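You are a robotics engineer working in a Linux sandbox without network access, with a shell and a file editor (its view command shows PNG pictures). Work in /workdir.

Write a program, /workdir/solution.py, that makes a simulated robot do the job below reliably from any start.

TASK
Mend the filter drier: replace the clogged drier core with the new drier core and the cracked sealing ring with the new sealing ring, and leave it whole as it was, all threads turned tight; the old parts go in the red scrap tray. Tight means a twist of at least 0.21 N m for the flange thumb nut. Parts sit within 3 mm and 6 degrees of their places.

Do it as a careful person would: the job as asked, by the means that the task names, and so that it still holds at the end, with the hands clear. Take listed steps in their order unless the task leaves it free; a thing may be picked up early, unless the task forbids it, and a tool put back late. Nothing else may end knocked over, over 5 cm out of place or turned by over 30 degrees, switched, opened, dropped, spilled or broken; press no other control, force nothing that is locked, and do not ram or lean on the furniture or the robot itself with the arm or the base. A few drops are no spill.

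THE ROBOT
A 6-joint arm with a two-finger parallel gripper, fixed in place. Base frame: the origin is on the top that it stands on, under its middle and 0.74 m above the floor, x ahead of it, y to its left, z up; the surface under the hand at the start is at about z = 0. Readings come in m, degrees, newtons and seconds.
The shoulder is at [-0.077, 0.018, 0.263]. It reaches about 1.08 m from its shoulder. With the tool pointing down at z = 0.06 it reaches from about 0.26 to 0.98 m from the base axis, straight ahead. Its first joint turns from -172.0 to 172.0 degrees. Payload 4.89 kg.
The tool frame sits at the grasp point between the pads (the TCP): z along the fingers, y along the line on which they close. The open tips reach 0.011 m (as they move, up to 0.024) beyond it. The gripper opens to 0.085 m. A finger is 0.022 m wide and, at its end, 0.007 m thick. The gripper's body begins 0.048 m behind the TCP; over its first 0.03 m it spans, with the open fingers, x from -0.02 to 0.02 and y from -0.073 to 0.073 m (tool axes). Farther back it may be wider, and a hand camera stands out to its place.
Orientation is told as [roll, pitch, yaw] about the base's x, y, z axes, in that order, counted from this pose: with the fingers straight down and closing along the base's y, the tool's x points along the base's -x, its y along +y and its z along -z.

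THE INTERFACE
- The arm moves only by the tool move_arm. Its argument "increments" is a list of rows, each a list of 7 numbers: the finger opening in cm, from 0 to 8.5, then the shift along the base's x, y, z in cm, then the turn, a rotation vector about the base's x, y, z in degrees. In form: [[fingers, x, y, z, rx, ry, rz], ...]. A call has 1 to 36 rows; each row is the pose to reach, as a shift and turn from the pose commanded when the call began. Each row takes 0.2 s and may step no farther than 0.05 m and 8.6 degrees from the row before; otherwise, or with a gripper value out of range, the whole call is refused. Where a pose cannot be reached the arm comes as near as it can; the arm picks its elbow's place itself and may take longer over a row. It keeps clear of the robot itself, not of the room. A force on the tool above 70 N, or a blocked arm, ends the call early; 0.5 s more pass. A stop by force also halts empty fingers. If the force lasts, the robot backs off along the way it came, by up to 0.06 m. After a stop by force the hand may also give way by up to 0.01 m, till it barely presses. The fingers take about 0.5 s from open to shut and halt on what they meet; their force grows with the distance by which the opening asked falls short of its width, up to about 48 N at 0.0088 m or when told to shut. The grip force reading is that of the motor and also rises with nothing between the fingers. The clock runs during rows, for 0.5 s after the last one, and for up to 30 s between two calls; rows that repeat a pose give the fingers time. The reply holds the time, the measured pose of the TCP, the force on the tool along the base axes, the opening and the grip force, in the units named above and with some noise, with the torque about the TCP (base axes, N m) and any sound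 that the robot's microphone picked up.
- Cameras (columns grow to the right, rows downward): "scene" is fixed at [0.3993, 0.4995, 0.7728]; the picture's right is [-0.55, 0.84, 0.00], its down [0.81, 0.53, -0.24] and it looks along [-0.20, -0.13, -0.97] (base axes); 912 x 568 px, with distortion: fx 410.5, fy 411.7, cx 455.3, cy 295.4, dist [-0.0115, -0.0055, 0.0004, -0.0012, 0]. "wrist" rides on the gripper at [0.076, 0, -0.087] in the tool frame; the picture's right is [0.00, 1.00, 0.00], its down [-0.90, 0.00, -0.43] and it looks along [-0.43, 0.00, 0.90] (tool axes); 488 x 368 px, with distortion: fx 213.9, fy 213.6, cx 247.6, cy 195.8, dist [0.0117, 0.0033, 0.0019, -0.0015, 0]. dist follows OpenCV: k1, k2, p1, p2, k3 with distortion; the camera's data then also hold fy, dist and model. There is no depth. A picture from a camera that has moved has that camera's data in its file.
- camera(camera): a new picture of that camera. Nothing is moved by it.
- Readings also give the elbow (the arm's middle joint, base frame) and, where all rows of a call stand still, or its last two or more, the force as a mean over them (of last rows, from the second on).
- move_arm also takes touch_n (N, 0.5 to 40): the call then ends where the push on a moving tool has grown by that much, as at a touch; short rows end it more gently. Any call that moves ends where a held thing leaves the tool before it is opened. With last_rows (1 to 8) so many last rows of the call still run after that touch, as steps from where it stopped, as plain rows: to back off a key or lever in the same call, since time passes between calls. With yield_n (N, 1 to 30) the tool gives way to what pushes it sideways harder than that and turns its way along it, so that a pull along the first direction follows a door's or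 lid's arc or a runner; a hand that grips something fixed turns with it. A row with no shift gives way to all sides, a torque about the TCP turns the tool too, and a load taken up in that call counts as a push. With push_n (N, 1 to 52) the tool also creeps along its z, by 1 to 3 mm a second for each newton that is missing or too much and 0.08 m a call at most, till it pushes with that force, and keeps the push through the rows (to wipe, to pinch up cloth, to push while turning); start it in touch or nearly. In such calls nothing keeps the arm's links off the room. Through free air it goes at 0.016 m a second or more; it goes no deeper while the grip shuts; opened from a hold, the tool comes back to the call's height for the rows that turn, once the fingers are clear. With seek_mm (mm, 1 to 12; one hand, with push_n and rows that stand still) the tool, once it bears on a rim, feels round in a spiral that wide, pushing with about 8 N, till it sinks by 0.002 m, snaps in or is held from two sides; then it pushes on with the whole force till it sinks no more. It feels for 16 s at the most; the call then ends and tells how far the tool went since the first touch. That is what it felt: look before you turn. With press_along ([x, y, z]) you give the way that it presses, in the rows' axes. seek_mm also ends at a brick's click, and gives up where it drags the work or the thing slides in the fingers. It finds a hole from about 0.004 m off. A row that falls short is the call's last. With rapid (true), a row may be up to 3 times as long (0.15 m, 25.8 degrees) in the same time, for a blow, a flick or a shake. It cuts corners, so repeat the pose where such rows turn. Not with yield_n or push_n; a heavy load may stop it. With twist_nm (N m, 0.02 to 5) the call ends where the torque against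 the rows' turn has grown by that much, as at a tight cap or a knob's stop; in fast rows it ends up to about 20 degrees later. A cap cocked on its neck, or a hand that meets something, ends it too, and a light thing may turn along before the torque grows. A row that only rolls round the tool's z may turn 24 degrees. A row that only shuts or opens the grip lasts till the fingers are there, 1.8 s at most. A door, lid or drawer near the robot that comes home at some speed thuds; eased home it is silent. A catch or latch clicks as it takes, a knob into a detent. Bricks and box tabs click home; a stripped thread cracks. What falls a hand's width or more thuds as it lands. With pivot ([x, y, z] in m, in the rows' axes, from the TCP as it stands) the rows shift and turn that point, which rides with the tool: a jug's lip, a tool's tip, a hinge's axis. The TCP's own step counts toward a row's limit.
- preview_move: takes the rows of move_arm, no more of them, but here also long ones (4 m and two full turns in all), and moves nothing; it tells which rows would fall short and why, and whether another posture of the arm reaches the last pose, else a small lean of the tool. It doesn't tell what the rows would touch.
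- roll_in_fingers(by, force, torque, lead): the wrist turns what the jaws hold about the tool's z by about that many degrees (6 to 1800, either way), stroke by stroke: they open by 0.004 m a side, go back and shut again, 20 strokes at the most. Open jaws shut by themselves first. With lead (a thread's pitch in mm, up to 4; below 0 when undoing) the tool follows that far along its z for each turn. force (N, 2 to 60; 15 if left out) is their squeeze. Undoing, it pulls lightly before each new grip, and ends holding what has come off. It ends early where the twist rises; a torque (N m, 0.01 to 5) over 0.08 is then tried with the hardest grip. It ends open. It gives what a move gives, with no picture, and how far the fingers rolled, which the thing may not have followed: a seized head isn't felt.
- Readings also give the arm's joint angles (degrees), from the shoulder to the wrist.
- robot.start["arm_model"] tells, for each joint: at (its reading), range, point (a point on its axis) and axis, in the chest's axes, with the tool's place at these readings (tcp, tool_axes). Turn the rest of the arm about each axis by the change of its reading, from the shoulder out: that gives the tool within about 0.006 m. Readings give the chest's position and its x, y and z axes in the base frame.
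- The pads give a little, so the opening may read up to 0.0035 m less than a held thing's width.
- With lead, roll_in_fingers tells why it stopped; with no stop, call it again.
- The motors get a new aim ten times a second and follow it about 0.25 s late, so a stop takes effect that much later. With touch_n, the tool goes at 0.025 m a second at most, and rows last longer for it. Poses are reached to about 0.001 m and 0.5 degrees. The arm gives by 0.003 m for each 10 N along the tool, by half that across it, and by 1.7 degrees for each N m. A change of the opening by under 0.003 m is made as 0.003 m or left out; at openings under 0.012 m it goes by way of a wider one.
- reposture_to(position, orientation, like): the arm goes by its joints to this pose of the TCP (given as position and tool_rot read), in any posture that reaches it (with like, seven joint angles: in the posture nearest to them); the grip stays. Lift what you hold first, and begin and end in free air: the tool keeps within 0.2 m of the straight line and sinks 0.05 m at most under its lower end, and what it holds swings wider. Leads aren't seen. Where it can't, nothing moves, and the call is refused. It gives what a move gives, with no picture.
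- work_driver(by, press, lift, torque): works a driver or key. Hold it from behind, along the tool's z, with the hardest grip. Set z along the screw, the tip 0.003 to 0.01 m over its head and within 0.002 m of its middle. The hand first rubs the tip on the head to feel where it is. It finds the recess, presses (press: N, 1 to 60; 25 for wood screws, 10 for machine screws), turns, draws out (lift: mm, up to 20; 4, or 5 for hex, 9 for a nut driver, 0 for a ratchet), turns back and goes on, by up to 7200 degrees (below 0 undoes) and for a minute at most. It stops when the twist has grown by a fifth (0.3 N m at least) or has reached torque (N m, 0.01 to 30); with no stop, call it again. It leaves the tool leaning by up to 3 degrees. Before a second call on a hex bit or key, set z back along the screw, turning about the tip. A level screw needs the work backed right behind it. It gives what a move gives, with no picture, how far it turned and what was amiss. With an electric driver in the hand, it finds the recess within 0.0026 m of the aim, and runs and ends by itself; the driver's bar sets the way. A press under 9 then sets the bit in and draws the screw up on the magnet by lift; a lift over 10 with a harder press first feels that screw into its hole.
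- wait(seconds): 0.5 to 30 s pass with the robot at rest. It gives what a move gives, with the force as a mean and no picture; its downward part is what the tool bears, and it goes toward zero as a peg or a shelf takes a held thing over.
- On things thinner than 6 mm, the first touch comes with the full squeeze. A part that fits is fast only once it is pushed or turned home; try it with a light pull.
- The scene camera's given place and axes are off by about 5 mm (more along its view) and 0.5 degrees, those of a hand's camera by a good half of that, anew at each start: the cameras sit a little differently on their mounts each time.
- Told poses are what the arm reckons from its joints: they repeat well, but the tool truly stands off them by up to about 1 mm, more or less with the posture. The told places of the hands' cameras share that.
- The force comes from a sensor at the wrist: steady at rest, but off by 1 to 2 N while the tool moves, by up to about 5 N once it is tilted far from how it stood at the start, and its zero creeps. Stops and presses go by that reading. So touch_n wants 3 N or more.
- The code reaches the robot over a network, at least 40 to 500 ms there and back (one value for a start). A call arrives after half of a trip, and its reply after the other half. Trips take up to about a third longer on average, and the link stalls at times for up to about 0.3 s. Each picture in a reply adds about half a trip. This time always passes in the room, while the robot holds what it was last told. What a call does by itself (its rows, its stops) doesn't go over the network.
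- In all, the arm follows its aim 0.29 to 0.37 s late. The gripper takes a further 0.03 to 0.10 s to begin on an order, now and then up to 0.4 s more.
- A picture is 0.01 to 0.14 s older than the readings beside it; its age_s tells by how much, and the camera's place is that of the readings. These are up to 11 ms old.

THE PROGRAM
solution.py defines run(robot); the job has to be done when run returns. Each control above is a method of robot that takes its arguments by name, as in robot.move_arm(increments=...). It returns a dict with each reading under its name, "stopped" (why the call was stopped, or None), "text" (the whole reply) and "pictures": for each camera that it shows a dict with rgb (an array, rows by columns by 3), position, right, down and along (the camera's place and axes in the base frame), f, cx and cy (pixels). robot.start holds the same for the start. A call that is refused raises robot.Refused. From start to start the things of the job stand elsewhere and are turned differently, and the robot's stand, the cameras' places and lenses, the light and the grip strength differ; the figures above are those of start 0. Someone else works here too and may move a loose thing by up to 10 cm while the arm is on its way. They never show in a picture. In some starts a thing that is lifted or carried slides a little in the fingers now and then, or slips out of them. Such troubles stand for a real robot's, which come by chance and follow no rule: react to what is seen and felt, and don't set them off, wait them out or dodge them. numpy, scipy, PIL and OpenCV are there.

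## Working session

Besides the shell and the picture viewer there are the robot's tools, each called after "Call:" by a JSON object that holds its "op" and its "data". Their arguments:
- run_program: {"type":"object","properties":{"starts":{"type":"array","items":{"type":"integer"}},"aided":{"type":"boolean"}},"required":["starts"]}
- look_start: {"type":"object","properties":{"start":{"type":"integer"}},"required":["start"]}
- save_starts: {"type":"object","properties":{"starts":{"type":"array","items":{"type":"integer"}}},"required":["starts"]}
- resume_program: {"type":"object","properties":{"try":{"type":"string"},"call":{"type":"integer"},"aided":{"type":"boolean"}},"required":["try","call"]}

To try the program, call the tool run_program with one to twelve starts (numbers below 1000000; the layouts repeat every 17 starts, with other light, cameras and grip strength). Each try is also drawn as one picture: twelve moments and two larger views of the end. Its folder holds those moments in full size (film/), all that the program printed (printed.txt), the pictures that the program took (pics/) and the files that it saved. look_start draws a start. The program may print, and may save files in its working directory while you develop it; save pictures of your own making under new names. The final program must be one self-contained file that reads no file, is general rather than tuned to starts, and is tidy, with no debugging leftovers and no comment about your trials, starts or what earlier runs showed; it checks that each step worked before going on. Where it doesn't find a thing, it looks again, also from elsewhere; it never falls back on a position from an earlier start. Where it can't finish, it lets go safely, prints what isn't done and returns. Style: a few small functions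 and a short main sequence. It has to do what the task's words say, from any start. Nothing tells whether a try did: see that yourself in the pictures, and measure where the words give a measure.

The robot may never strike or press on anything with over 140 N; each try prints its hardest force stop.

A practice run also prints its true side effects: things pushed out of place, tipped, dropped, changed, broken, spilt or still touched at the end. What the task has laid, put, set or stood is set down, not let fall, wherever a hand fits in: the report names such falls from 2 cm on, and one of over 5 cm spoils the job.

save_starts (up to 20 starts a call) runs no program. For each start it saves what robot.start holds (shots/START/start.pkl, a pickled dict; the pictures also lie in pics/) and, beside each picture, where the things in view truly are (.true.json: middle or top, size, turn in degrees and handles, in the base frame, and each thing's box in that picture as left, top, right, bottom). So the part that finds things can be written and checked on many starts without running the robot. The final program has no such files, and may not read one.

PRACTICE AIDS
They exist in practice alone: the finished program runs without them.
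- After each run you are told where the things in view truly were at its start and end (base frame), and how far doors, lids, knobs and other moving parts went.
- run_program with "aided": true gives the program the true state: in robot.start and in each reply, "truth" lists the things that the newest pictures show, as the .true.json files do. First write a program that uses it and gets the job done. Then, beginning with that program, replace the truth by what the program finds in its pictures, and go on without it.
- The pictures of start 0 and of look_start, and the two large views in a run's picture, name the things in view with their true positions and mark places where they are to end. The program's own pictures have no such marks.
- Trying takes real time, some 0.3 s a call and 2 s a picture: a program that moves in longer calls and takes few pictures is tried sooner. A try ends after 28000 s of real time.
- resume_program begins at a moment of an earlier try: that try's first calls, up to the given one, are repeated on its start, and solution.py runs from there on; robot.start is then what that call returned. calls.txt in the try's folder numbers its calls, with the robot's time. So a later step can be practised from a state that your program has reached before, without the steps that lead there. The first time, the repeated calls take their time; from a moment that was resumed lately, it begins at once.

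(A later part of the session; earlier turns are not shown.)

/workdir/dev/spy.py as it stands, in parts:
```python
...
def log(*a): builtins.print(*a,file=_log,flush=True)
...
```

Call:
{"op": "run_program", "data": {"starts": [40,43,112,12,22,36,39,42,37,11,1,32], "aided": true}}

```text
start 40: the program ran to its end; ended at 445 s after 119 calls; force stops 0; side effects: none; picture: runs/024_start40/film.png
truly, at the start (base frame, m): new drier core middle [0.167, -0.403, 0.038], turned 62.0 degrees; new sealing ring middle [0.359, -0.432, 0.004], turned -55.0 degrees; drier shell middle [0.28, -0.59, 0.103], turned -90.0 degrees; flange thumb nut middle [0.28, -0.534, 0.058], turned -90.0 degrees; flange thumb nut middle [0.28, -0.646, 0.058], turned -90.0 degrees; scrap top [0.28, -0.85, 0.004], turned -90.0 degrees
truly, at the end (base frame, m): new drier core middle [0.167, -0.403, 0.038], turned 62.0 degrees; new sealing ring middle [0.359, -0.432, 0.004], turned -55.0 degrees; drier shell middle [0.079, -0.61, 0.059], turned -90.0 degrees; flange thumb nut middle [0.189, -0.5, 0.008], turned 152.0 degrees; flange thumb nut middle [0.21, -0.71, 0.008], turned -73.0 degrees; clogged drier core middle [0.389, -0.619, 0.038], turned -60.0 degrees; cracked sealing ring middle [0.28, -0.59, 0.04], turned -90.0 degrees; scrap top [0.28, -0.85, 0.004], turned -90.0 degrees; drier leaflet middle [0.643, -0.59, 0.243], turned -90.0 degrees; red scrap tray middle [0.28, -0.85, 0.015], turned -90.0 degrees
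Not done (45 is not a number from 0.5 to 40): scrap the clogged core, scrap the cracked ring, fit the new ring, fit the new core, fit the shell, tighten the far nut, tighten the near nut.

start 43: the program ran to its end; ended at 469 s after 120 calls; force stops 0; side effects: none; picture: runs/024_start43/film.png
truly, at the start (base frame, m): new drier core middle [0.299, -0.419, 0.038], turned 22.0 degrees; new sealing ring middle [0.305, -0.302, 0.004], turned -102.0 degrees; drier shell middle [0.28, -0.59, 0.103], turned -90.0 degrees; flange thumb nut middle [0.28, -0.534, 0.058], turned -90.0 degrees; flange thumb nut middle [0.28, -0.646, 0.058], turned -90.0 degrees; scrap top [0.28, -0.85, 0.004], turned -90.0 degrees
truly, at the end (base frame, m): new drier core middle [0.299, -0.419, 0.038], turned 22.0 degrees; new sealing ring middle [0.305, -0.302, 0.004], turned -102.0 degrees; drier shell middle [0.1, -0.59, 0.059], turned -90.0 degrees; flange thumb nut middle [0.21, -0.47, 0.008], turned 158.0 degrees; flange thumb nut middle [0.21, -0.71, 0.008], turned 60.0 degrees; clogged drier core middle [0.39, -0.56, 0.038], turned -120.0 degrees; cracked sealing ring middle [0.28, -0.59, 0.04], turned -90.0 degrees; scrap top [0.28, -0.85, 0.004], turned -90.0 degrees; drier leaflet middle [0.643, -0.59, 0.243], turned -90.0 degrees; red scrap tray middle [0.28, -0.85, 0.015], turned -90.0 degrees
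Not done (45 is not a number from 0.5 to 40): scrap the clogged core, scrap the cracked ring, fit the new ring, fit the new core, fit the shell, tighten the far nut, tighten the near nut.

start 112: the program ran to its end; ended at 471 s after 131 calls; force stops 0; side effects: none; picture: runs/024_start112/film.png
truly, at the start (base frame, m): new drier core middle [0.459, -0.488, 0.038], turned 164.0 degrees; new sealing ring middle [0.414, -0.334, 0.004], turned -111.0 degrees; drier shell middle [0.28, -0.59, 0.103], turned -90.0 degrees; flange thumb nut middle [0.28, -0.534, 0.058], turned -90.0 degrees; flange thumb nut middle [0.28, -0.646, 0.058], turned -90.0 degrees; scrap top [0.28, -0.85, 0.004], turned -90.0 degrees
truly, at the end (base frame, m): new drier core middle [0.459, -0.488, 0.038], turned 164.0 degrees; drier shell middle [0.1, -0.589, 0.059], turned -91.0 degrees; flange thumb nut middle [0.35, -0.471, 0.008], turned 63.0 degrees; flange thumb nut middle [0.349, -0.711, 0.008], turned 2.0 degrees; clogged drier core middle [0.39, -0.56, 0.038], turned -120.0 degrees; cracked sealing ring middle [0.28, -0.59, 0.04], turned -90.0 degrees; scrap top [0.28, -0.85, 0.004], turned -90.0 degrees; drier leaflet middle [0.643, -0.59, 0.243], turned -90.0 degrees; red scrap tray middle [0.28, -0.85, 0.015], turned -90.0 degrees
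Not done (45 is not a number from 0.5 to 40): scrap the clogged core, scrap the cracked ring, fit the new ring, fit the new core, fit the shell, tighten the far nut, tighten the near nut.

start 12: the program ran to its end; ended at 441 s after 122 calls; force stops 0; side effects: none; picture: runs/024_start12/film.png
truly, at the start (base frame, m): new drier core middle [0.012, 0.477, 0.038], turned -160.0 degrees; new sealing ring middle [0.291, 0.524, 0.004], turned 2.0 degrees; drier shell middle [0.17, 0.54, 0.103], turned 90.0 degrees; flange thumb nut middle [0.17, 0.484, 0.058], turned 90.0 degrees; flange thumb nut middle [0.17, 0.596, 0.058], turned 90.0 degrees; scrap top [0.17, 0.8, 0.004], turned 90.0 degrees
truly, at the end (base frame, m): new drier core middle [0.012, 0.477, 0.038], turned -160.0 degrees; new sealing ring middle [0.291, 0.524, 0.004], turned 2.0 degrees; drier shell middle [0.359, 0.68, 0.059], turned 90.0 degrees; flange thumb nut middle [0.24, 0.421, 0.008], turned -57.0 degrees; flange thumb nut middle [0.1, 0.66, 0.008], turned -59.0 degrees; clogged drier core middle [0.059, 0.57, 0.038], turned 120.0 degrees; cracked sealing ring middle [0.17, 0.54, 0.04], turned 90.0 degrees; scrap top [0.17, 0.8, 0.004], turned 90.0 degrees; drier leaflet middle [-0.194, 0.54, 0.243], turned 90.0 degrees; red scrap tray middle [0.17, 0.8, 0.015], turned 90.0 degrees
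Not done (45 is not a number from 0.5 to 40): scrap the clogged core, scrap the cracked ring, fit the new ring, fit the new core, fit the shell, tighten the far nut, tighten the near nut.

start 22: the program ran to its end; ended at 450 s after 119 calls; force stops 0; side effects: none; picture: runs/024_start22/film.png
truly, at the start (base frame, m): new drier core middle [0.245, 0.713, 0.038], turned 121.0 degrees; new sealing ring middle [0.357, 0.615, 0.004], turned 154.0 degrees; drier shell middle [0.17, 0.59, 0.103], turned 90.0 degrees; flange thumb nut middle [0.17, 0.534, 0.058], turned 90.0 degrees; flange thumb nut middle [0.17, 0.646, 0.058], turned 90.0 degrees; scrap top [0.17, 0.85, 0.004], turned 90.0 degrees; drier leaflet middle [-0.194, 0.59, 0.243], turned 90.0 degrees
truly, at the end (base frame, m): new drier core middle [0.245, 0.713, 0.038], turned 121.0 degrees; new sealing ring middle [0.357, 0.615, 0.004], turned 154.0 degrees; drier shell middle [0.389, 0.44, 0.059], turned 90.0 degrees; flange thumb nut middle [0.24, 0.47, 0.008], turned -57.0 degrees; flange thumb nut middle [0.1, 0.71, 0.008], turned -58.0 degrees; clogged drier core middle [0.06, 0.62, 0.038], turned 120.0 degrees; cracked sealing ring middle [0.17, 0.59, 0.04], turned 90.0 degrees; scrap top [0.17, 0.85, 0.004], turned 90.0 degrees; drier leaflet middle [-0.194, 0.59, 0.243], turned 90.0 degrees; red scrap tray middle [0.17, 0.85, 0.015], turned 90.0 degrees
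Not done (45 is not a number from 0.5 to 40): scrap the clogged core, scrap the cracked ring, fit the new ring, fit the new core, fit the shell, tighten the far nut, tighten the near nut.

start 36: the program ran to its end; ended at 391 s after 110 calls; force stops 0; side effects: none; picture: runs/024_start36/film.png
truly, at the start (base frame, m): new drier core middle [0.11, 0.72, 0.038], turned 1.0 degrees; new sealing ring middle [0.31, 0.449, 0.004], turned -85.0 degrees; drier shell middle [0.22, 0.59, 0.103], turned 90.0 degrees; flange thumb nut middle [0.22, 0.534, 0.058], turned 90.0 degrees; flange thumb nut middle [0.22, 0.646, 0.058], turned 90.0 degrees; scrap top [0.22, 0.85, 0.004], turned 90.0 degrees; drier leaflet middle [-0.144, 0.59, 0.243], turned 90.0 degrees
truly, at the end (base frame, m): new drier core middle [0.11, 0.72, 0.038], turned 1.0 degrees; new sealing ring middle [0.31, 0.449, 0.004], turned -85.0 degrees; drier shell middle [0.401, 0.592, 0.059], turned 90.0 degrees; flange thumb nut middle [0.151, 0.47, 0.008], turned -72.0 degrees; flange thumb nut middle [0.054, 0.519, 0.008], turned 26.0 degrees; clogged drier core middle [0.22, 0.59, 0.084], turned 88.0 degrees; cracked sealing ring middle [0.22, 0.59, 0.04], turned 90.0 degrees; scrap top [0.22, 0.85, 0.004], turned 90.0 degrees; red scrap tray middle [0.22, 0.85, 0.015], turned 90.0 degrees; drier leaflet middle [-0.144, 0.59, 0.243], turned 90.0 degrees
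Trying again: the thumb nut slipped.
Not done (45 is not a number from 0.5 to 40): scrap the clogged core, scrap the cracked ring, fit the new ring, fit the new core, fit the shell, tighten the far nut, tighten the near nut.

start 39: the program ran to its end; ended at 414 s after 115 calls; force stops 0; side effects: none; picture: runs/024_start39/film.png
truly, at the start (base frame, m): new drier core middle [0.245, 0.713, 0.038], turned 121.0 degrees; new sealing ring middle [0.357, 0.615, 0.004], turned 154.0 degrees; drier shell middle [0.17, 0.59, 0.103], turned 90.0 degrees; flange thumb nut middle [0.17, 0.534, 0.058], turned 90.0 degrees; flange thumb nut middle [0.17, 0.646, 0.058], turned 90.0 degrees; scrap top [0.17, 0.85, 0.004], turned 90.0 degrees; drier leaflet middle [-0.194, 0.59, 0.243], turned 90.0 degrees
truly, at the end (base frame, m): new drier core middle [0.245, 0.713, 0.038], turned 121.0 degrees; new sealing ring middle [0.357, 0.615, 0.004], turned 154.0 degrees; drier shell middle [0.17, 0.591, 0.103], turned 90.0 degrees; flange thumb nut middle [0.24, 0.47, 0.008], turned -42.0 degrees; flange thumb nut middle [0.17, 0.646, 0.066], turned -50.0 degrees; scrap top [0.17, 0.85, 0.004], turned 90.0 degrees; red scrap tray middle [0.17, 0.85, 0.015], turned 90.0 degrees; drier leaflet middle [-0.194, 0.59, 0.243], turned 90.0 degrees
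Trying again: the thumb nut slipped.
Not done (the shell does not come off): take the shell off, scrap the clogged core, scrap the cracked ring, fit the new ring, fit the new core, fit the shell, tighten the far nut, tighten the near nut.

start 42: the program ran to its end; ended at 468 s after 117 calls; force stops 0; side effects: none; picture: runs/024_start42/film.png
truly, at the start (base frame, m): new drier core middle [0.299, 0.362, 0.038], turned 174.0 degrees; new sealing ring middle [0.071, 0.396, 0.004], turned -91.0 degrees; drier shell middle [0.22, 0.54, 0.103], turned 90.0 degrees; flange thumb nut middle [0.22, 0.484, 0.058], turned 90.0 degrees; flange thumb nut middle [0.22, 0.596, 0.058], turned 90.0 degrees; scrap top [0.22, 0.8, 0.004], turned 90.0 degrees; drier leaflet middle [-0.14, 0.542, 0.243], turned 92.0 degrees
truly, at the end (base frame, m): new drier core middle [0.299, 0.362, 0.038], turned 174.0 degrees; new sealing ring middle [0.071, 0.396, 0.004], turned -91.0 degrees; drier shell middle [0.399, 0.54, 0.059], turned 90.0 degrees; flange thumb nut middle [0.15, 0.42, 0.008], turned -117.0 degrees; flange thumb nut middle [0.15, 0.661, 0.008], turned -63.0 degrees; clogged drier core middle [0.109, 0.51, 0.038], turned 60.0 degrees; cracked sealing ring middle [0.22, 0.54, 0.04], turned 90.0 degrees; scrap top [0.22, 0.8, 0.004], turned 90.0 degrees; drier leaflet middle [-0.14, 0.542, 0.243], turned 92.0 degrees; red scrap tray middle [0.22, 0.8, 0.015], turned 90.0 degrees
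Not done (45 is not a number from 0.5 to 40): scrap the clogged core, scrap the cracked ring, fit the new ring, fit the new core, fit the shell, tighten the far nut, tighten the near nut.

start 37: the program ran to its end; ended at 433 s after 122 calls; force stops 0; side effects: none; picture: runs/024_start37/film.png
truly, at the start (base frame, m): new drier core middle [0.524, 0.031, 0.038], turned 130.0 degrees; new sealing ring middle [0.391, -0.194, 0.004], turned -51.0 degrees; drier shell middle [0.615, -0.219, 0.103], turned -45.0 degrees; flange thumb nut middle [0.576, -0.18, 0.058], turned -45.0 degrees; flange thumb nut middle [0.655, -0.259, 0.058], turned -45.0 degrees; scrap top [0.799, -0.403, 0.004], turned -45.0 degrees
truly, at the end (base frame, m): new drier core middle [0.524, 0.031, 0.038], turned 130.0 degrees; new sealing ring middle [0.391, -0.194, 0.004], turned -51.0 degrees; drier shell middle [0.489, -0.347, 0.059], turned -45.0 degrees; flange thumb nut middle [0.481, -0.184, 0.008], turned 168.0 degrees; flange thumb nut middle [0.651, -0.353, 0.008], turned 42.0 degrees; clogged drier core middle [0.672, -0.12, 0.038], turned -75.0 degrees; cracked sealing ring middle [0.615, -0.219, 0.04], turned -45.0 degrees; scrap top [0.799, -0.403, 0.004], turned -45.0 degrees; drier leaflet middle [0.872, 0.038, 0.243], turned -45.0 degrees; red scrap tray middle [0.799, -0.403, 0.015], turned -45.0 degrees
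Not done (45 is not a number from 0.5 to 40): scrap the clogged core, scrap the cracked ring, fit the new ring, fit the new core, fit the shell, tighten the far nut, tighten the near nut.

start 11: the program ran to its end; ended at 528 s after 189 calls; force stops 0; side effects: none; picture: runs/024_start11/film.png
truly, at the start (base frame, m): new drier core middle [0.449, 0.035, 0.038], turned -163.0 degrees; new sealing ring middle [0.517, -0.395, 0.004], turned 1.0 degrees; drier shell middle [0.615, -0.219, 0.103], turned -45.0 degrees; flange thumb nut middle [0.576, -0.179, 0.058], turned -45.0 degrees; flange thumb nut middle [0.655, -0.259, 0.058], turned -45.0 degrees; cracked sealing ring middle [0.615, -0.219, 0.04], turned -45.0 degrees; scrap top [0.799, -0.403, 0.004], turned -45.0 degrees; drier leaflet middle [0.872, 0.038, 0.243], turned -45.0 degrees
truly, at the end (base frame, m): new drier core middle [0.449, 0.035, 0.038], turned -163.0 degrees; new sealing ring middle [0.517, -0.395, 0.004], turned 1.0 degrees; drier shell middle [0.382, -0.296, 0.059], turned -45.0 degrees; flange thumb nut middle [0.482, -0.183, 0.008], turned 169.0 degrees; flange thumb nut middle [0.651, -0.353, 0.008], turned -27.0 degrees; clogged drier core middle [0.714, -0.162, 0.038], turned -75.0 degrees; cracked sealing ring middle [0.615, -0.219, 0.04], turned -45.0 degrees; scrap top [0.799, -0.403, 0.004], turned -45.0 degrees; drier leaflet middle [0.872, 0.038, 0.243], turned -45.0 degrees; red scrap tray middle [0.799, -0.403, 0.015], turned -45.0 degrees
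Not done (45 is not a number from 0.5 to 40): scrap the clogged core, scrap the cracked ring, fit the new ring, fit the new core, fit the shell, tighten the far nut, tighten the near nut.

start 1: the program ran to its end; ended at 452 s after 123 calls; force stops 0; side effects: none; picture: runs/024_start1/film.png
truly, at the start (base frame, m): new drier core middle [0.113, 0.394, 0.038], turned 25.0 degrees; new sealing ring middle [0.175, 0.665, 0.004], turned 100.0 degrees; drier shell middle [0.22, 0.54, 0.103], turned 90.0 degrees; flange thumb nut middle [0.22, 0.484, 0.058], turned 90.0 degrees; flange thumb nut middle [0.22, 0.596, 0.058], turned 90.0 degrees; scrap top [0.22, 0.8, 0.004], turned 90.0 degrees; drier leaflet middle [-0.144, 0.54, 0.243], turned 90.0 degrees
truly, at the end (base frame, m): new drier core middle [0.113, 0.394, 0.038], turned 25.0 degrees; new sealing ring middle [0.175, 0.665, 0.004], turned 100.0 degrees; drier shell middle [0.399, 0.539, 0.059], turned 90.0 degrees; flange thumb nut middle [0.289, 0.42, 0.008], turned -57.0 degrees; flange thumb nut middle [0.29, 0.659, 0.008], turned -2.0 degrees; clogged drier core middle [0.11, 0.511, 0.038], turned 60.0 degrees; cracked sealing ring middle [0.22, 0.54, 0.04], turned 90.0 degrees; scrap top [0.22, 0.8, 0.004], turned 90.0 degrees; drier leaflet middle [-0.144, 0.54, 0.243], turned 90.0 degrees; red scrap tray middle [0.22, 0.8, 0.015], turned 90.0 degrees
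Not done (45 is not a number from 0.5 to 40): scrap the clogged core, scrap the cracked ring, fit the new ring, fit the new core, fit the shell, tighten the far nut, tighten the near nut.

start 32: the program ran to its end; ended at 432 s after 118 calls; force stops 0; side effects: none; picture: runs/024_start32/film.png
truly, at the start (base frame, m): new drier core middle [0.354, 0.277, 0.038], turned 43.0 degrees; new sealing ring middle [0.269, 0.319, 0.004], turned 20.0 degrees; drier shell middle [0.502, 0.332, 0.103], turned 45.0 degrees; flange thumb nut middle [0.462, 0.293, 0.058], turned 45.0 degrees; flange thumb nut middle [0.542, 0.372, 0.058], turned 45.0 degrees; scrap top [0.686, 0.516, 0.004], turned 45.0 degrees; drier leaflet middle [0.245, 0.59, 0.243], turned 45.0 degrees
truly, at the end (base frame, m): new drier core middle [0.354, 0.277, 0.038], turned 43.0 degrees; new sealing ring middle [0.269, 0.319, 0.004], turned 20.0 degrees; drier shell middle [0.63, 0.205, 0.059], turned 45.0 degrees; flange thumb nut middle [0.467, 0.198, 0.008], turned -102.0 degrees; flange thumb nut middle [0.537, 0.466, 0.008], turned -101.0 degrees; clogged drier core middle [0.445, 0.431, 0.038], turned 75.0 degrees; cracked sealing ring middle [0.502, 0.332, 0.04], turned 45.0 degrees; scrap top [0.686, 0.516, 0.004], turned 45.0 degrees; drier leaflet middle [0.245, 0.59, 0.243], turned 45.0 degrees; red scrap tray middle [0.686, 0.516, 0.015], turned 45.0 degrees
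Not done (45 is not a number from 0.5 to 40): scrap the clogged core, scrap the cracked ring, fit the new ring, fit the new core, fit the shell, tighten the far nut, tighten the near nut.
```

```bash
cd /workdir; cat > dev/lg.sh <<'E'
#!/bin/bash
# lg.sh run start pattern before after width
grep -E "$3" -B${4:-0} -A${5:-0} runs/$1*_start$2/log.txt | sed -e "s/stopped in row \([0-9]*\): the \([a-z]* [a-z]*\)[^']*/STOP \1 \2/; s/, /,/g; s/\.0\([],]\)/\1/g; s/'//g" | cut -c1-${6:-190}
E
dev/lg.sh 024 39 ">>> Try" 4 12; echo; dev/lg.sh 024 36 ">>> " 5 4; echo; dev/lg.sh 024 11 "seen|drier " | head; for s in 40 43 112 12 22 36 39 42 37 1 32; do echo $s $(grep -c "SHOT survey" runs/024_start$s/log.txt) $(grep -c "SHOT find_drier" runs/024_start$s/log.txt) $(grep "   drier" runs/024_start$s/log.txt | cut -c1-70); done
```

```text
76 take_nut_off/grip/fingers t334 [170.1,646,85.5] -103 F [1,0,0] Tz 0.0 w30.0 f40 [(nut,[0,0,-20],0)] 
77 take_nut_off/move t336 [170.2,646.2,85.5] -57 F [3,-2,0] Tz -0.01 w30.0 f41 [(nut,[0,0,-19],0)] 
78 take_nut_off/feel t339 [169.8,646.3,99.5] -57 F [1,-1,-1] Tz -0.03 w30.0 f41 [(nut,[0,-1,-20],1)] 
79 take_nut_off/park/travel/move t340 [169.8,645.9,158.7] -57 F [0,0,0] Tz -0.05 w0.0 f33  [STOP 2 held thing]
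>>> Trying again: the thumb nut slipped.
80 let_go/fingers t341 [169.8,646,158.6] -57 F [0,-1,0] Tz -0.04 w8.2 f0  
81 let_go/move t342 [169.7,645.8,200.4] -57 F [0,-1,0] Tz -0.02 w8.2 f0  
82 survey/survey/travel/move t344 [169.7,645.6,329.6] -57 F [1,0,0] Tz -0.02 w8.2 f0  
83 survey/survey/travel/move t348 [185.3,618.8,329.9] 62 F [0,0,0] Tz -0.01 w8.2 f0  
84 survey/survey/travel/move t351 [200.8,590,329.6] 180 F [0,0,0] Tz -0.02 w8.2 f0  
85 SHOT survey/survey
86 survey/survey/travel/move t356 [170.2,589.8,329.5] 90 F [0,0,0] Tz -0.02 w8.2 f0  
87 survey/survey/travel/move t359 [140.9,589.9,330.5] 0 F [0,0,0] Tz -0.02 w8.2 f0  
88 SHOT survey/survey
89 survey/survey/travel/move t362 [170.6,430.1,329.9] 0 F [0,0,0] Tz -0.02 w8.2 f0  
90 SHOT survey/survey
91 survey/survey/travel/move t366 [169.6,750,329.3] 0 F [0,0,0] Tz -0.01 w8.2 f0  

73 take_nut_off/strokes t324 [220.1,645.6,84.1] -107 F [0,0,0] Tz 0.01 w36.8 f0 [(nut,[0,0,-18],0)] 
74 take_nut_off/grip/fingers t326 [220.1,645.6,84.7] -107 F [-1,0,0] Tz -0.01 w27.6 f38 [(nut,[0,0,-19],0)] 
75 take_nut_off/move t327 [220,645.7,84.6] -61 F [0,1,0] Tz 0.0 w27.6 f38 [(nut,[0,0,-19],0)] 
76 take_nut_off/feel t330 [220.1,645.4,99.8] -61 F [0,0,-1] Tz -0.02 w27.6 f38 [(nut,[-1,0,-19],1)] 
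77 take_nut_off/park/travel/move t331 [220.1,645.2,158.2] -61 F [-1,1,-1] Tz 0.0 w0.0 f30  [STOP 2 held thing]
>>> Trying again: the thumb nut slipped.
78 let_go/fingers t332 [220.1,645.3,158] -61 F [-1,1,-1] Tz 0.01 w8.0 f0  
79 let_go/move t333 [220.1,645.2,200.2] -61 F [0,0,-1] Tz 0.0 w8.0 f0  
80 survey/survey/travel/move t335 [219.7,645,329.8] -61 F [0,1,-1] Tz -0.01 w8.0 f0  
81 survey/survey/travel/move t339 [235.5,617.2,330.1] 60 F [0,1,0] Tz 0.0 w8.0 f0  
--
102 scrap_core/grip_on_drier/fingers t377 [251,590.4,329.4] -179 F [0,0,0] Tz 0.01 w60.4 f0  
103 scrap_core/grip_on_drier/travel/move t380 [220.8,588.6,156.9] 90 F [0,0,0] Tz -0.01 w60.4 f0  
104 scrap_core/grip_on_drier/travel/move t381 [219.6,589.4,146.5] 90 F [0,0,0] Tz 0.03 w60.4 f0  
105 scrap_core/grip_on_drier/feel t383 [219.8,589.5,101.9] 90 F [0,1,0] Tz -0.01 w60.4 f0 [(core,[0,0,-18],0)] 
106 scrap_core/grip_on_drier/grip/fingers t385 [219.7,589.5,102.1] 90 F [0,0,0] Tz 0.02 w36.8 f37 [(core,[0,0,-18],0)] 
>>> Not done (45 is not a number from 0.5 to 40): scrap the clogged core,scrap the cracked ring,fit the new ring,fit the new core,fit the shell,tighten the far nut,tighten the near nut.
107 let_go/feel t388 [220,589.8,164] 90 F [0,0,-1] Tz -0.01 w0.0 f31  [STOP 13 held thing]
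108 let_go/fingers t390 [220,589.8,163.8] 90 F [0,0,-1] Tz -0.01 w8.0 f0  
109 let_go/move t391 [219.9,589.5,200] 90 F [0,0,0] Tz 0.0 w8.0 f0  

   drier [ 0.6152242  -0.21882114  0.        ] -44.999310499862695 [ 0.00045822  0.00071324  0.00416269  0.00025459  0.00082641 -0.00077391]
--
   seen [(new core,[448,36,0]),(new ring,[516,-395,0])] tray [ 799. -407.    0.] 135 missing Counter()
--
   seen [(new core,[449,36,0]),(new ring,[516,-396,0]),(thumb nut,[481,-183,0])] tray [ 799. -407.    0.] 135 missing Counter()
--
   seen [(new core,[448,36,0]),(new ring,[516,-395,0]),(thumb nut,[481,-183,0]),(thumb nut,[651,-353,0])] tray [ 800. -407.    0.] 135 missing Counter()
--
   seen [(new core,[448,36,0]),(new ring,[516,-395,0]),(shell,[410,-291,0]),(thumb nut,[480,-182,0]),(thumb nut,[651,-354,0])] tray [ 801. -407.    0.] 135 missing Counter()
40 4 6 drier [ 0.27976414 -0.59015173 0. ] -89.98041222015638 [ 0.
43 4 6 drier [ 0.27964717 -0.59013975 0. ] -90.0091479429031 [ 0.0
112 6 6 drier [ 0.27989199 -0.59029022 0. ] -90.15341831414102 [ 6.
12 6 6 drier [0.16982983 0.5396272 0. ] 90.07804570339326 [ 0.0004
22 4 6 drier [0.169473 0.58990569 0. ] 89.90269679146856 [ 0.0003
36 5 6 drier [0.2204005 0.58929953 0. ] 90.44646692342789 [ 0.0006
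39 13 6 drier [0.17051447 0.59007098 0. ] 90.11608984428278 [ 0.0017
42 4 6 drier [0.21984583 0.53987268 0. ] 89.94309003572603 [-8.4865
37 5 6 drier [ 0.61512988 -0.21995132 0. ] -45.097842813237 [ 0.00
1 5 7 drier [0.21966112 0.54022209 0. ] 89.78948149274811 [ 0.0017
32 4 6 drier [0.50232534 0.3322175 0. ] 45.15975439906629 [-0.0022
```

```bash
cd /workdir && cat src/a_head.py src/b_see.py
```

```text
"""Mend the filter drier: fit the new core and sealing ring, and scrap the old ones."""
from collections import Counter, namedtuple
from itertools import combinations

import cv2
import numpy as np
from scipy import ndimage
from scipy.optimize import least_squares
from scipy.signal import fftconvolve
from scipy.spatial.transform import Rotation

UP = np.array([0.0, 0.0, 1.0])

# Sizes in m. grip: height of the TCP over the part's foot. side: from the TCP to the part's axis.
# opening and squeeze: the finger openings asked round the part and on it. width: what a hold reads.
Part = namedtuple("Part", "name radius bore height grip side opening squeeze width")
NUT = Part("thumb nut", .014, .0037, .016, .027, 0, .040, 0, (.024, .033))
SHELL = Part("shell", .032, 0, .118, .081, 0, .070, 0, (.048, .055))
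NEW_CORE = Part("new core", .0185, .0073, .075, .056, 0, .060, 0, (.034, .043))
OLD_CORE = NEW_CORE._replace(name="clogged core")
NEW_RING = Part("new ring", .0275, .021, .008, .028, .0235, .020, .006, (.0075, .015))
OLD_RING = NEW_RING._replace(name="cracked ring")
SQUASHED_RING = Part("cracked ring", .036, .021, .008, .027, 0, .065, .024, (.025, .060))

STUD_SPAN = .056                                   # from the drier's middle to each stud
STUD_TOP, RING_SEAT, SHELL_SEAT, CORE_SEAT = .066, .036, .044, .046
TRAY_SIZE, TRAY_FLOOR, TRAY_RIM = (.17, .13), .004, .03
FLANGE_EYE = .012, .0045                           # radii of the flange's round ends and of their holes
THREAD_TURNS = 6
NUT_GRIP, STROKE_OPENING = .081, .036              # the TCP's height and the fingers' opening at a seated nut
HIGH = .42                                         # a height of the TCP that clears everything on the table
TRIES = 6
TIGHT = .36                                        # N m, with a margin over what is asked

Thing = namedtuple("Thing", "part place yaw")


class Trouble(Exception):
    """A step cannot be finished."""


class Retry(Trouble):
    """A step went wrong in a way that another try may mend."""


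class Slip(Retry):
    """The part in the fingers has shifted or is gone."""


def heading(degrees):
    return np.array([np.cos(np.radians(degrees)), np.sin(np.radians(degrees)), 0.0])


def bearing(vector):
    return np.degrees(np.arctan2(vector[1], vector[0]))


def level(point, z):
    return np.array([point[0], point[1], z])


def apart(a, b):
    return np.hypot(a[0] - b[0], a[1] - b[1])


def nearest_turn(angle, to, period=360):
    return to + (angle - to + period / 2) % period - period / 2


# ---------------------------------------------------------------- seeing

class View:
    """A picture with its camera; mount corrects the camera's told place and axes."""

    def __init__(self, picture, mount=np.zeros(6)):
        axes = np.array([picture["right"], picture["down"], picture["along"]])
        self.picture = picture
        self.rgb = np.float32(picture["rgb"])
        self.eye = picture["position"] + mount[:3] @ axes
        self.axes = Rotation.from_rotvec(mount[3:]).as_matrix() @ axes
        r, g, b = sample = self.rgb[::4, ::4].reshape(-1, 3).T
        tan = (g > 70) & (r > g) & (r < 1.4 * g) & (b < .88 * g) & (b > .6 * g)
        self.table = np.median(sample[:, tan] if tan.any() else sample, 1)

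    def pixels(self, points):
        lens = self.picture
        x, y, depth = np.moveaxis((points - self.eye) @ self.axes.T, -1, 0)
        x, y = np.clip(np.array([x, y]) / np.maximum(depth, 1e-4), -2, 2)
        k1, k2, p1, p2, k3 = lens["dist"]
        r = x * x + y * y
        column = lens["f"] * (x * k + 2 * p1 * x * y + p2 * (r + 2 * x * x)) + lens["cx"]
        row = lens["fy"] * (y * k + 2 * p2 * x * y + p1 * (r + 2 * y * y)) + lens["cy"]
        return np.stack([column, row], -1)


class Plan:
    """What a view shows of a level square, redrawn as if seen from straight above."""

    def __init__(self, view, middle, half, cell):
        steps = np.arange(-round(half / cell), round(half / cell) + 1) * cell
        self.cell = cell
        self.points = middle + np.stack([*np.meshgrid(steps, steps), np.zeros((len(steps),) * 2)], -1)
        self.offset = np.hypot(steps, steps[:, None])
        pixels = np.float32(view.pixels(self.points))
        self.shown = ((pixels > 0) & (pixels < view.rgb.shape[1::-1])).all(-1)
        self.rgb = cv2.remap(view.rgb, pixels, None, cv2.INTER_LINEAR, borderMode=cv2.BORDER_REPLICATE)
        self.table = view.table

    def colour(self, name):
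        """The cells of one colour; pale colours are judged against the table's."""
        r, g, b = np.moveaxis(self.rgb + 10, -1, 0)
        redder, light, bluer = np.moveaxis(np.log((self.rgb + 10) / (self.table + 10)), -1, 0)
        redder, bluer = redder - light, bluer - light
        return self.shown & {
            "red": (r > 1.6 * g) & (b > .7 * g),
            "green": (g > 1.25 * r) & (g > 1.15 * b),
            "blue": (bluer - redder > .44) & (bluer > .2) & (light > -1.3),
            "table": (abs(redder) < .1) & (abs(bluer) < .1) & (light > -.7),
            "black": (light < -.55) & (abs(redder) < .3),
            "white": (bluer > .03) & (bluer < .35) & (redder > -.25) & (light > -.2),
            "brass": ((bluer < -.15) | (g > 250)) & (abs(redder) < .3),
        }[name]

    def spokes(self, radius):
        steps = np.arange(-int(radius / self.cell) - 4, int(radius / self.cell) + 5) * self.cell
        return steps + 1j * steps[:, None]

    def band(self, values, inner, outer):
        """The mean of the values in a ring round each cell."""
        radius = abs(self.spokes(outer))
        ring = np.float32((radius >= inner) & (radius <= outer))
        return cv2.filter2D(np.float32(values), -1, ring / ring.sum())

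    def roundness(self, *radii):
        """How well the edges round each cell fit circles of these radii; 1 at best."""
        smooth = cv2.GaussianBlur(self.rgb, (0, 0), 1)
        slope = (cv2.Sobel(smooth, -1, 1, 0) + 1j * cv2.Sobel(smooth, -1, 0, 1)) / (8000 * self.cell)
        strongest = ndimage.maximum_filter((abs(slope) ** 2).sum(-1), int(.004 / self.cell) | 1)
        spokes = self.spokes(max(radii))
        rings = [np.exp(-((abs(spokes) - radius) / (1.2 * self.cell)) ** 2) for radius in radii]
        kernel = np.average([ring / ring.sum() for ring in rings], 0, np.sqrt(radii))
        edges = (slope ** 2).sum(-1) / (strongest + 36)
        return fftconvolve(edges, kernel * np.exp(-2j * np.angle(spokes)), "same").real

    def peaks(self, score, least, spacing=.02):
        """The places where the score peaks, the best first."""
        tops = (score == ndimage.maximum_filter(score, int(spacing / self.cell) * 2 + 1)) & (score > least)
        return self.points[tops][np.argsort(-score[tops])]

    def blobs(self, mask, least, most, gap=.01):
        """The points of each patch whose area lies in this range; narrow gaps are bridged."""
        joined = ndimage.binary_dilation(mask, iterations=max(1, int(gap / 2 / self.cell)))
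        labels = ndimage.label(joined)[0] * mask
        areas = np.bincount(labels.ravel()) * self.cell ** 2
        return [self.points[labels == i] for i in range(1, len(areas)) if least < areas[i] < most]


def circle(view, guess, radii, reach):
    """The exact middle of level circles near the guess, and how well they fit."""
    plan = Plan(view, guess, reach + max(radii) + .003, .0004)
    score = np.where(plan.offset < reach, plan.roundness(*radii), -1)
    i, j = np.unravel_index(score.argmax(), score.shape)
    top = np.s_[i - 2:i + 3, j - 2:j + 3]
    weights = np.maximum(score[top] - .85 * score[i, j], 1e-9)
    return np.average(plan.points[top].reshape(-1, 3), 0, weights.ravel()), score[i, j]


def long_axis(points):
    offsets = (points - points.mean(0)) @ [1, 1j, 0]
    return np.degrees(np.angle((offsets ** 2).sum())) / 2


def spot_driers(view):
    """Rough places of blue things of the drier's size that stand on the table, the likeliest first."""
    plan = Plan(view, .06 * UP, 1.0, .003)
    surround = plan.band(plan.colour("table"), .1, .15) / (plan.band(plan.shown, .1, .15) + .01)
    tray = np.minimum(plan.band(plan.colour("red"), .15, .35) / .02, 1)
    fill = np.minimum(plan.band(plan.colour("blue"), 0, .06), .6)
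    return plan.peaks(fill * surround * (1 + tray) * (abs(plan.offset - .62) < .28), .15, .15)


def spot_flange(view, guess):
    """The middle and direction of the pair of nuts on the blue flange, or None."""
    plan = Plan(view, level(guess, STUD_TOP), .15, .001)
    blue = plan.colour("blue")
    score = plan.roundness(NUT.radius) * (plan.band(blue, 0, .011) < .1) * (plan.band(blue, .016, .022) > .2)
    for a, b in combinations(plan.peaks(score, .15)[:6], 2):
        if abs(apart(a, b) - 2 * STUD_SPAN) < .006:
            return level((a + b) / 2, 0), bearing(b - a)
    return None


def calibrate(pictures, middle, yaw):
    """Fit the drier's middle and direction and the hand camera's mount to views of the two nuts."""
    def nut_top(x, side):
        return level(x, STUD_TOP) + side * STUD_SPAN * heading(x[2])

    def misfit(x):
        errors = [(View(picture, x[3:]).pixels(nut_top(x, side)) - pixel) / .3 for picture, side, pixel in seen]
        return np.concatenate(errors + [x[3:6] / .003, x[6:] / .005])

    x = np.r_[middle[:2], yaw, np.zeros(6)]
    for reach in (.016, .003):
        seen = []
        for picture in pictures:
            view = View(picture, x[3:])
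            for side in (-1, 1):
                top, score = circle(view, nut_top(x, side), (NUT.radius, NUT.bore), reach)
                if score > .2:
                    seen.append((picture, side, view.pixels(top)))
        x = least_squares(misfit, x, x_scale=[.001, .001, 1] + [.002] * 6, loss="soft_l1", f_scale=2).x
    if len(seen) < 1.5 * len(pictures) or np.median(abs(misfit(x))) > 2:
        return None
    return level(x, 0), x[2], x[3:]


def spot_tray(view, guess, reach):
    """The middle and direction of the red tray, which may be partly hidden, or None."""
    plan = Plan(view, level(guess, .7 * TRAY_RIM), reach + .11, .002)
    red = plan.colour("red")
    evidence = np.float32(red) - plan.colour("table")
    spokes, best = plan.spokes(.11), (.25, None)
    for yaw in range(0, 180, 3):
        local = spokes * np.exp(-1j * np.radians(yaw))
        shape = np.float32((abs(local.real) < TRAY_SIZE[0] / 2) & (abs(local.imag) < TRAY_SIZE[1] / 2))
        score = cv2.filter2D(evidence, -1, shape / shape.sum(), borderType=cv2.BORDER_CONSTANT)
        if score.max() > best[0]:
            best = score.max(), (level(plan.points[score > score.max() - .005].mean(0), 0), yaw)
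    return best[1]


def spot_parts(view, part, guess, reach, foot=0.0):
    """The places of upright nuts, cores or rings of one kind near the guess, the clearest first."""
    plan = Plan(view, level(guess, foot + part.height), reach + part.radius, .001)
    colour = {NUT: "brass", NEW_CORE: "white", NEW_RING: "green"}.get(part, "black")
    face = part.bore + .001, part.radius - .001
    score = plan.roundness(part.radius, part.bore) * plan.band(plan.colour(colour), *face)
    if part in (NUT, NEW_CORE):
        light = np.log(plan.rgb[..., 1] + 10)
        score *= np.clip((plan.band(light, *face) - plan.band(light, 0, .8 * part.bore)) / .3, 0, 1)
    tops = plan.peaks(score * (plan.offset < reach), .22)
    return [level(circle(view, top, (part.radius, part.bore), .002)[0], foot) for top in tops]


def spot_shell(view, guess, reach, allowed):
    """The rough place of the shell where it stands on the allowed part of the table, or None."""
    plan = Plan(view, level(guess, SHELL.height / 2), reach + .08, .002)
    blobs = plan.blobs(plan.colour("blue") & allowed(plan.points), .002, .02, .04)
    return level(max(blobs, key=len).mean(0), 0) if blobs else None


def shell_pose(view, guess):
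    """The shell's exact place and direction, from the two eyes of its flange as seen from above."""
    plan = Plan(view, level(guess, .006), .08, .001)
    blob = max(plan.blobs(plan.colour("blue") & (plan.offset < .08), .002, 1), key=len, default=None)
    if blob is None:
        return None
    arm = STUD_SPAN * heading(long_axis(blob))
    (a, fit_a), (b, fit_b) = (circle(view, blob.mean(0) + side * arm, FLANGE_EYE, .012) for side in (-1, 1))
    if min(fit_a, fit_b) < .2 or abs(apart(a, b) - 2 * STUD_SPAN) > .003:
        return None
    return level((a + b) / 2, 0), bearing(b - a)
```

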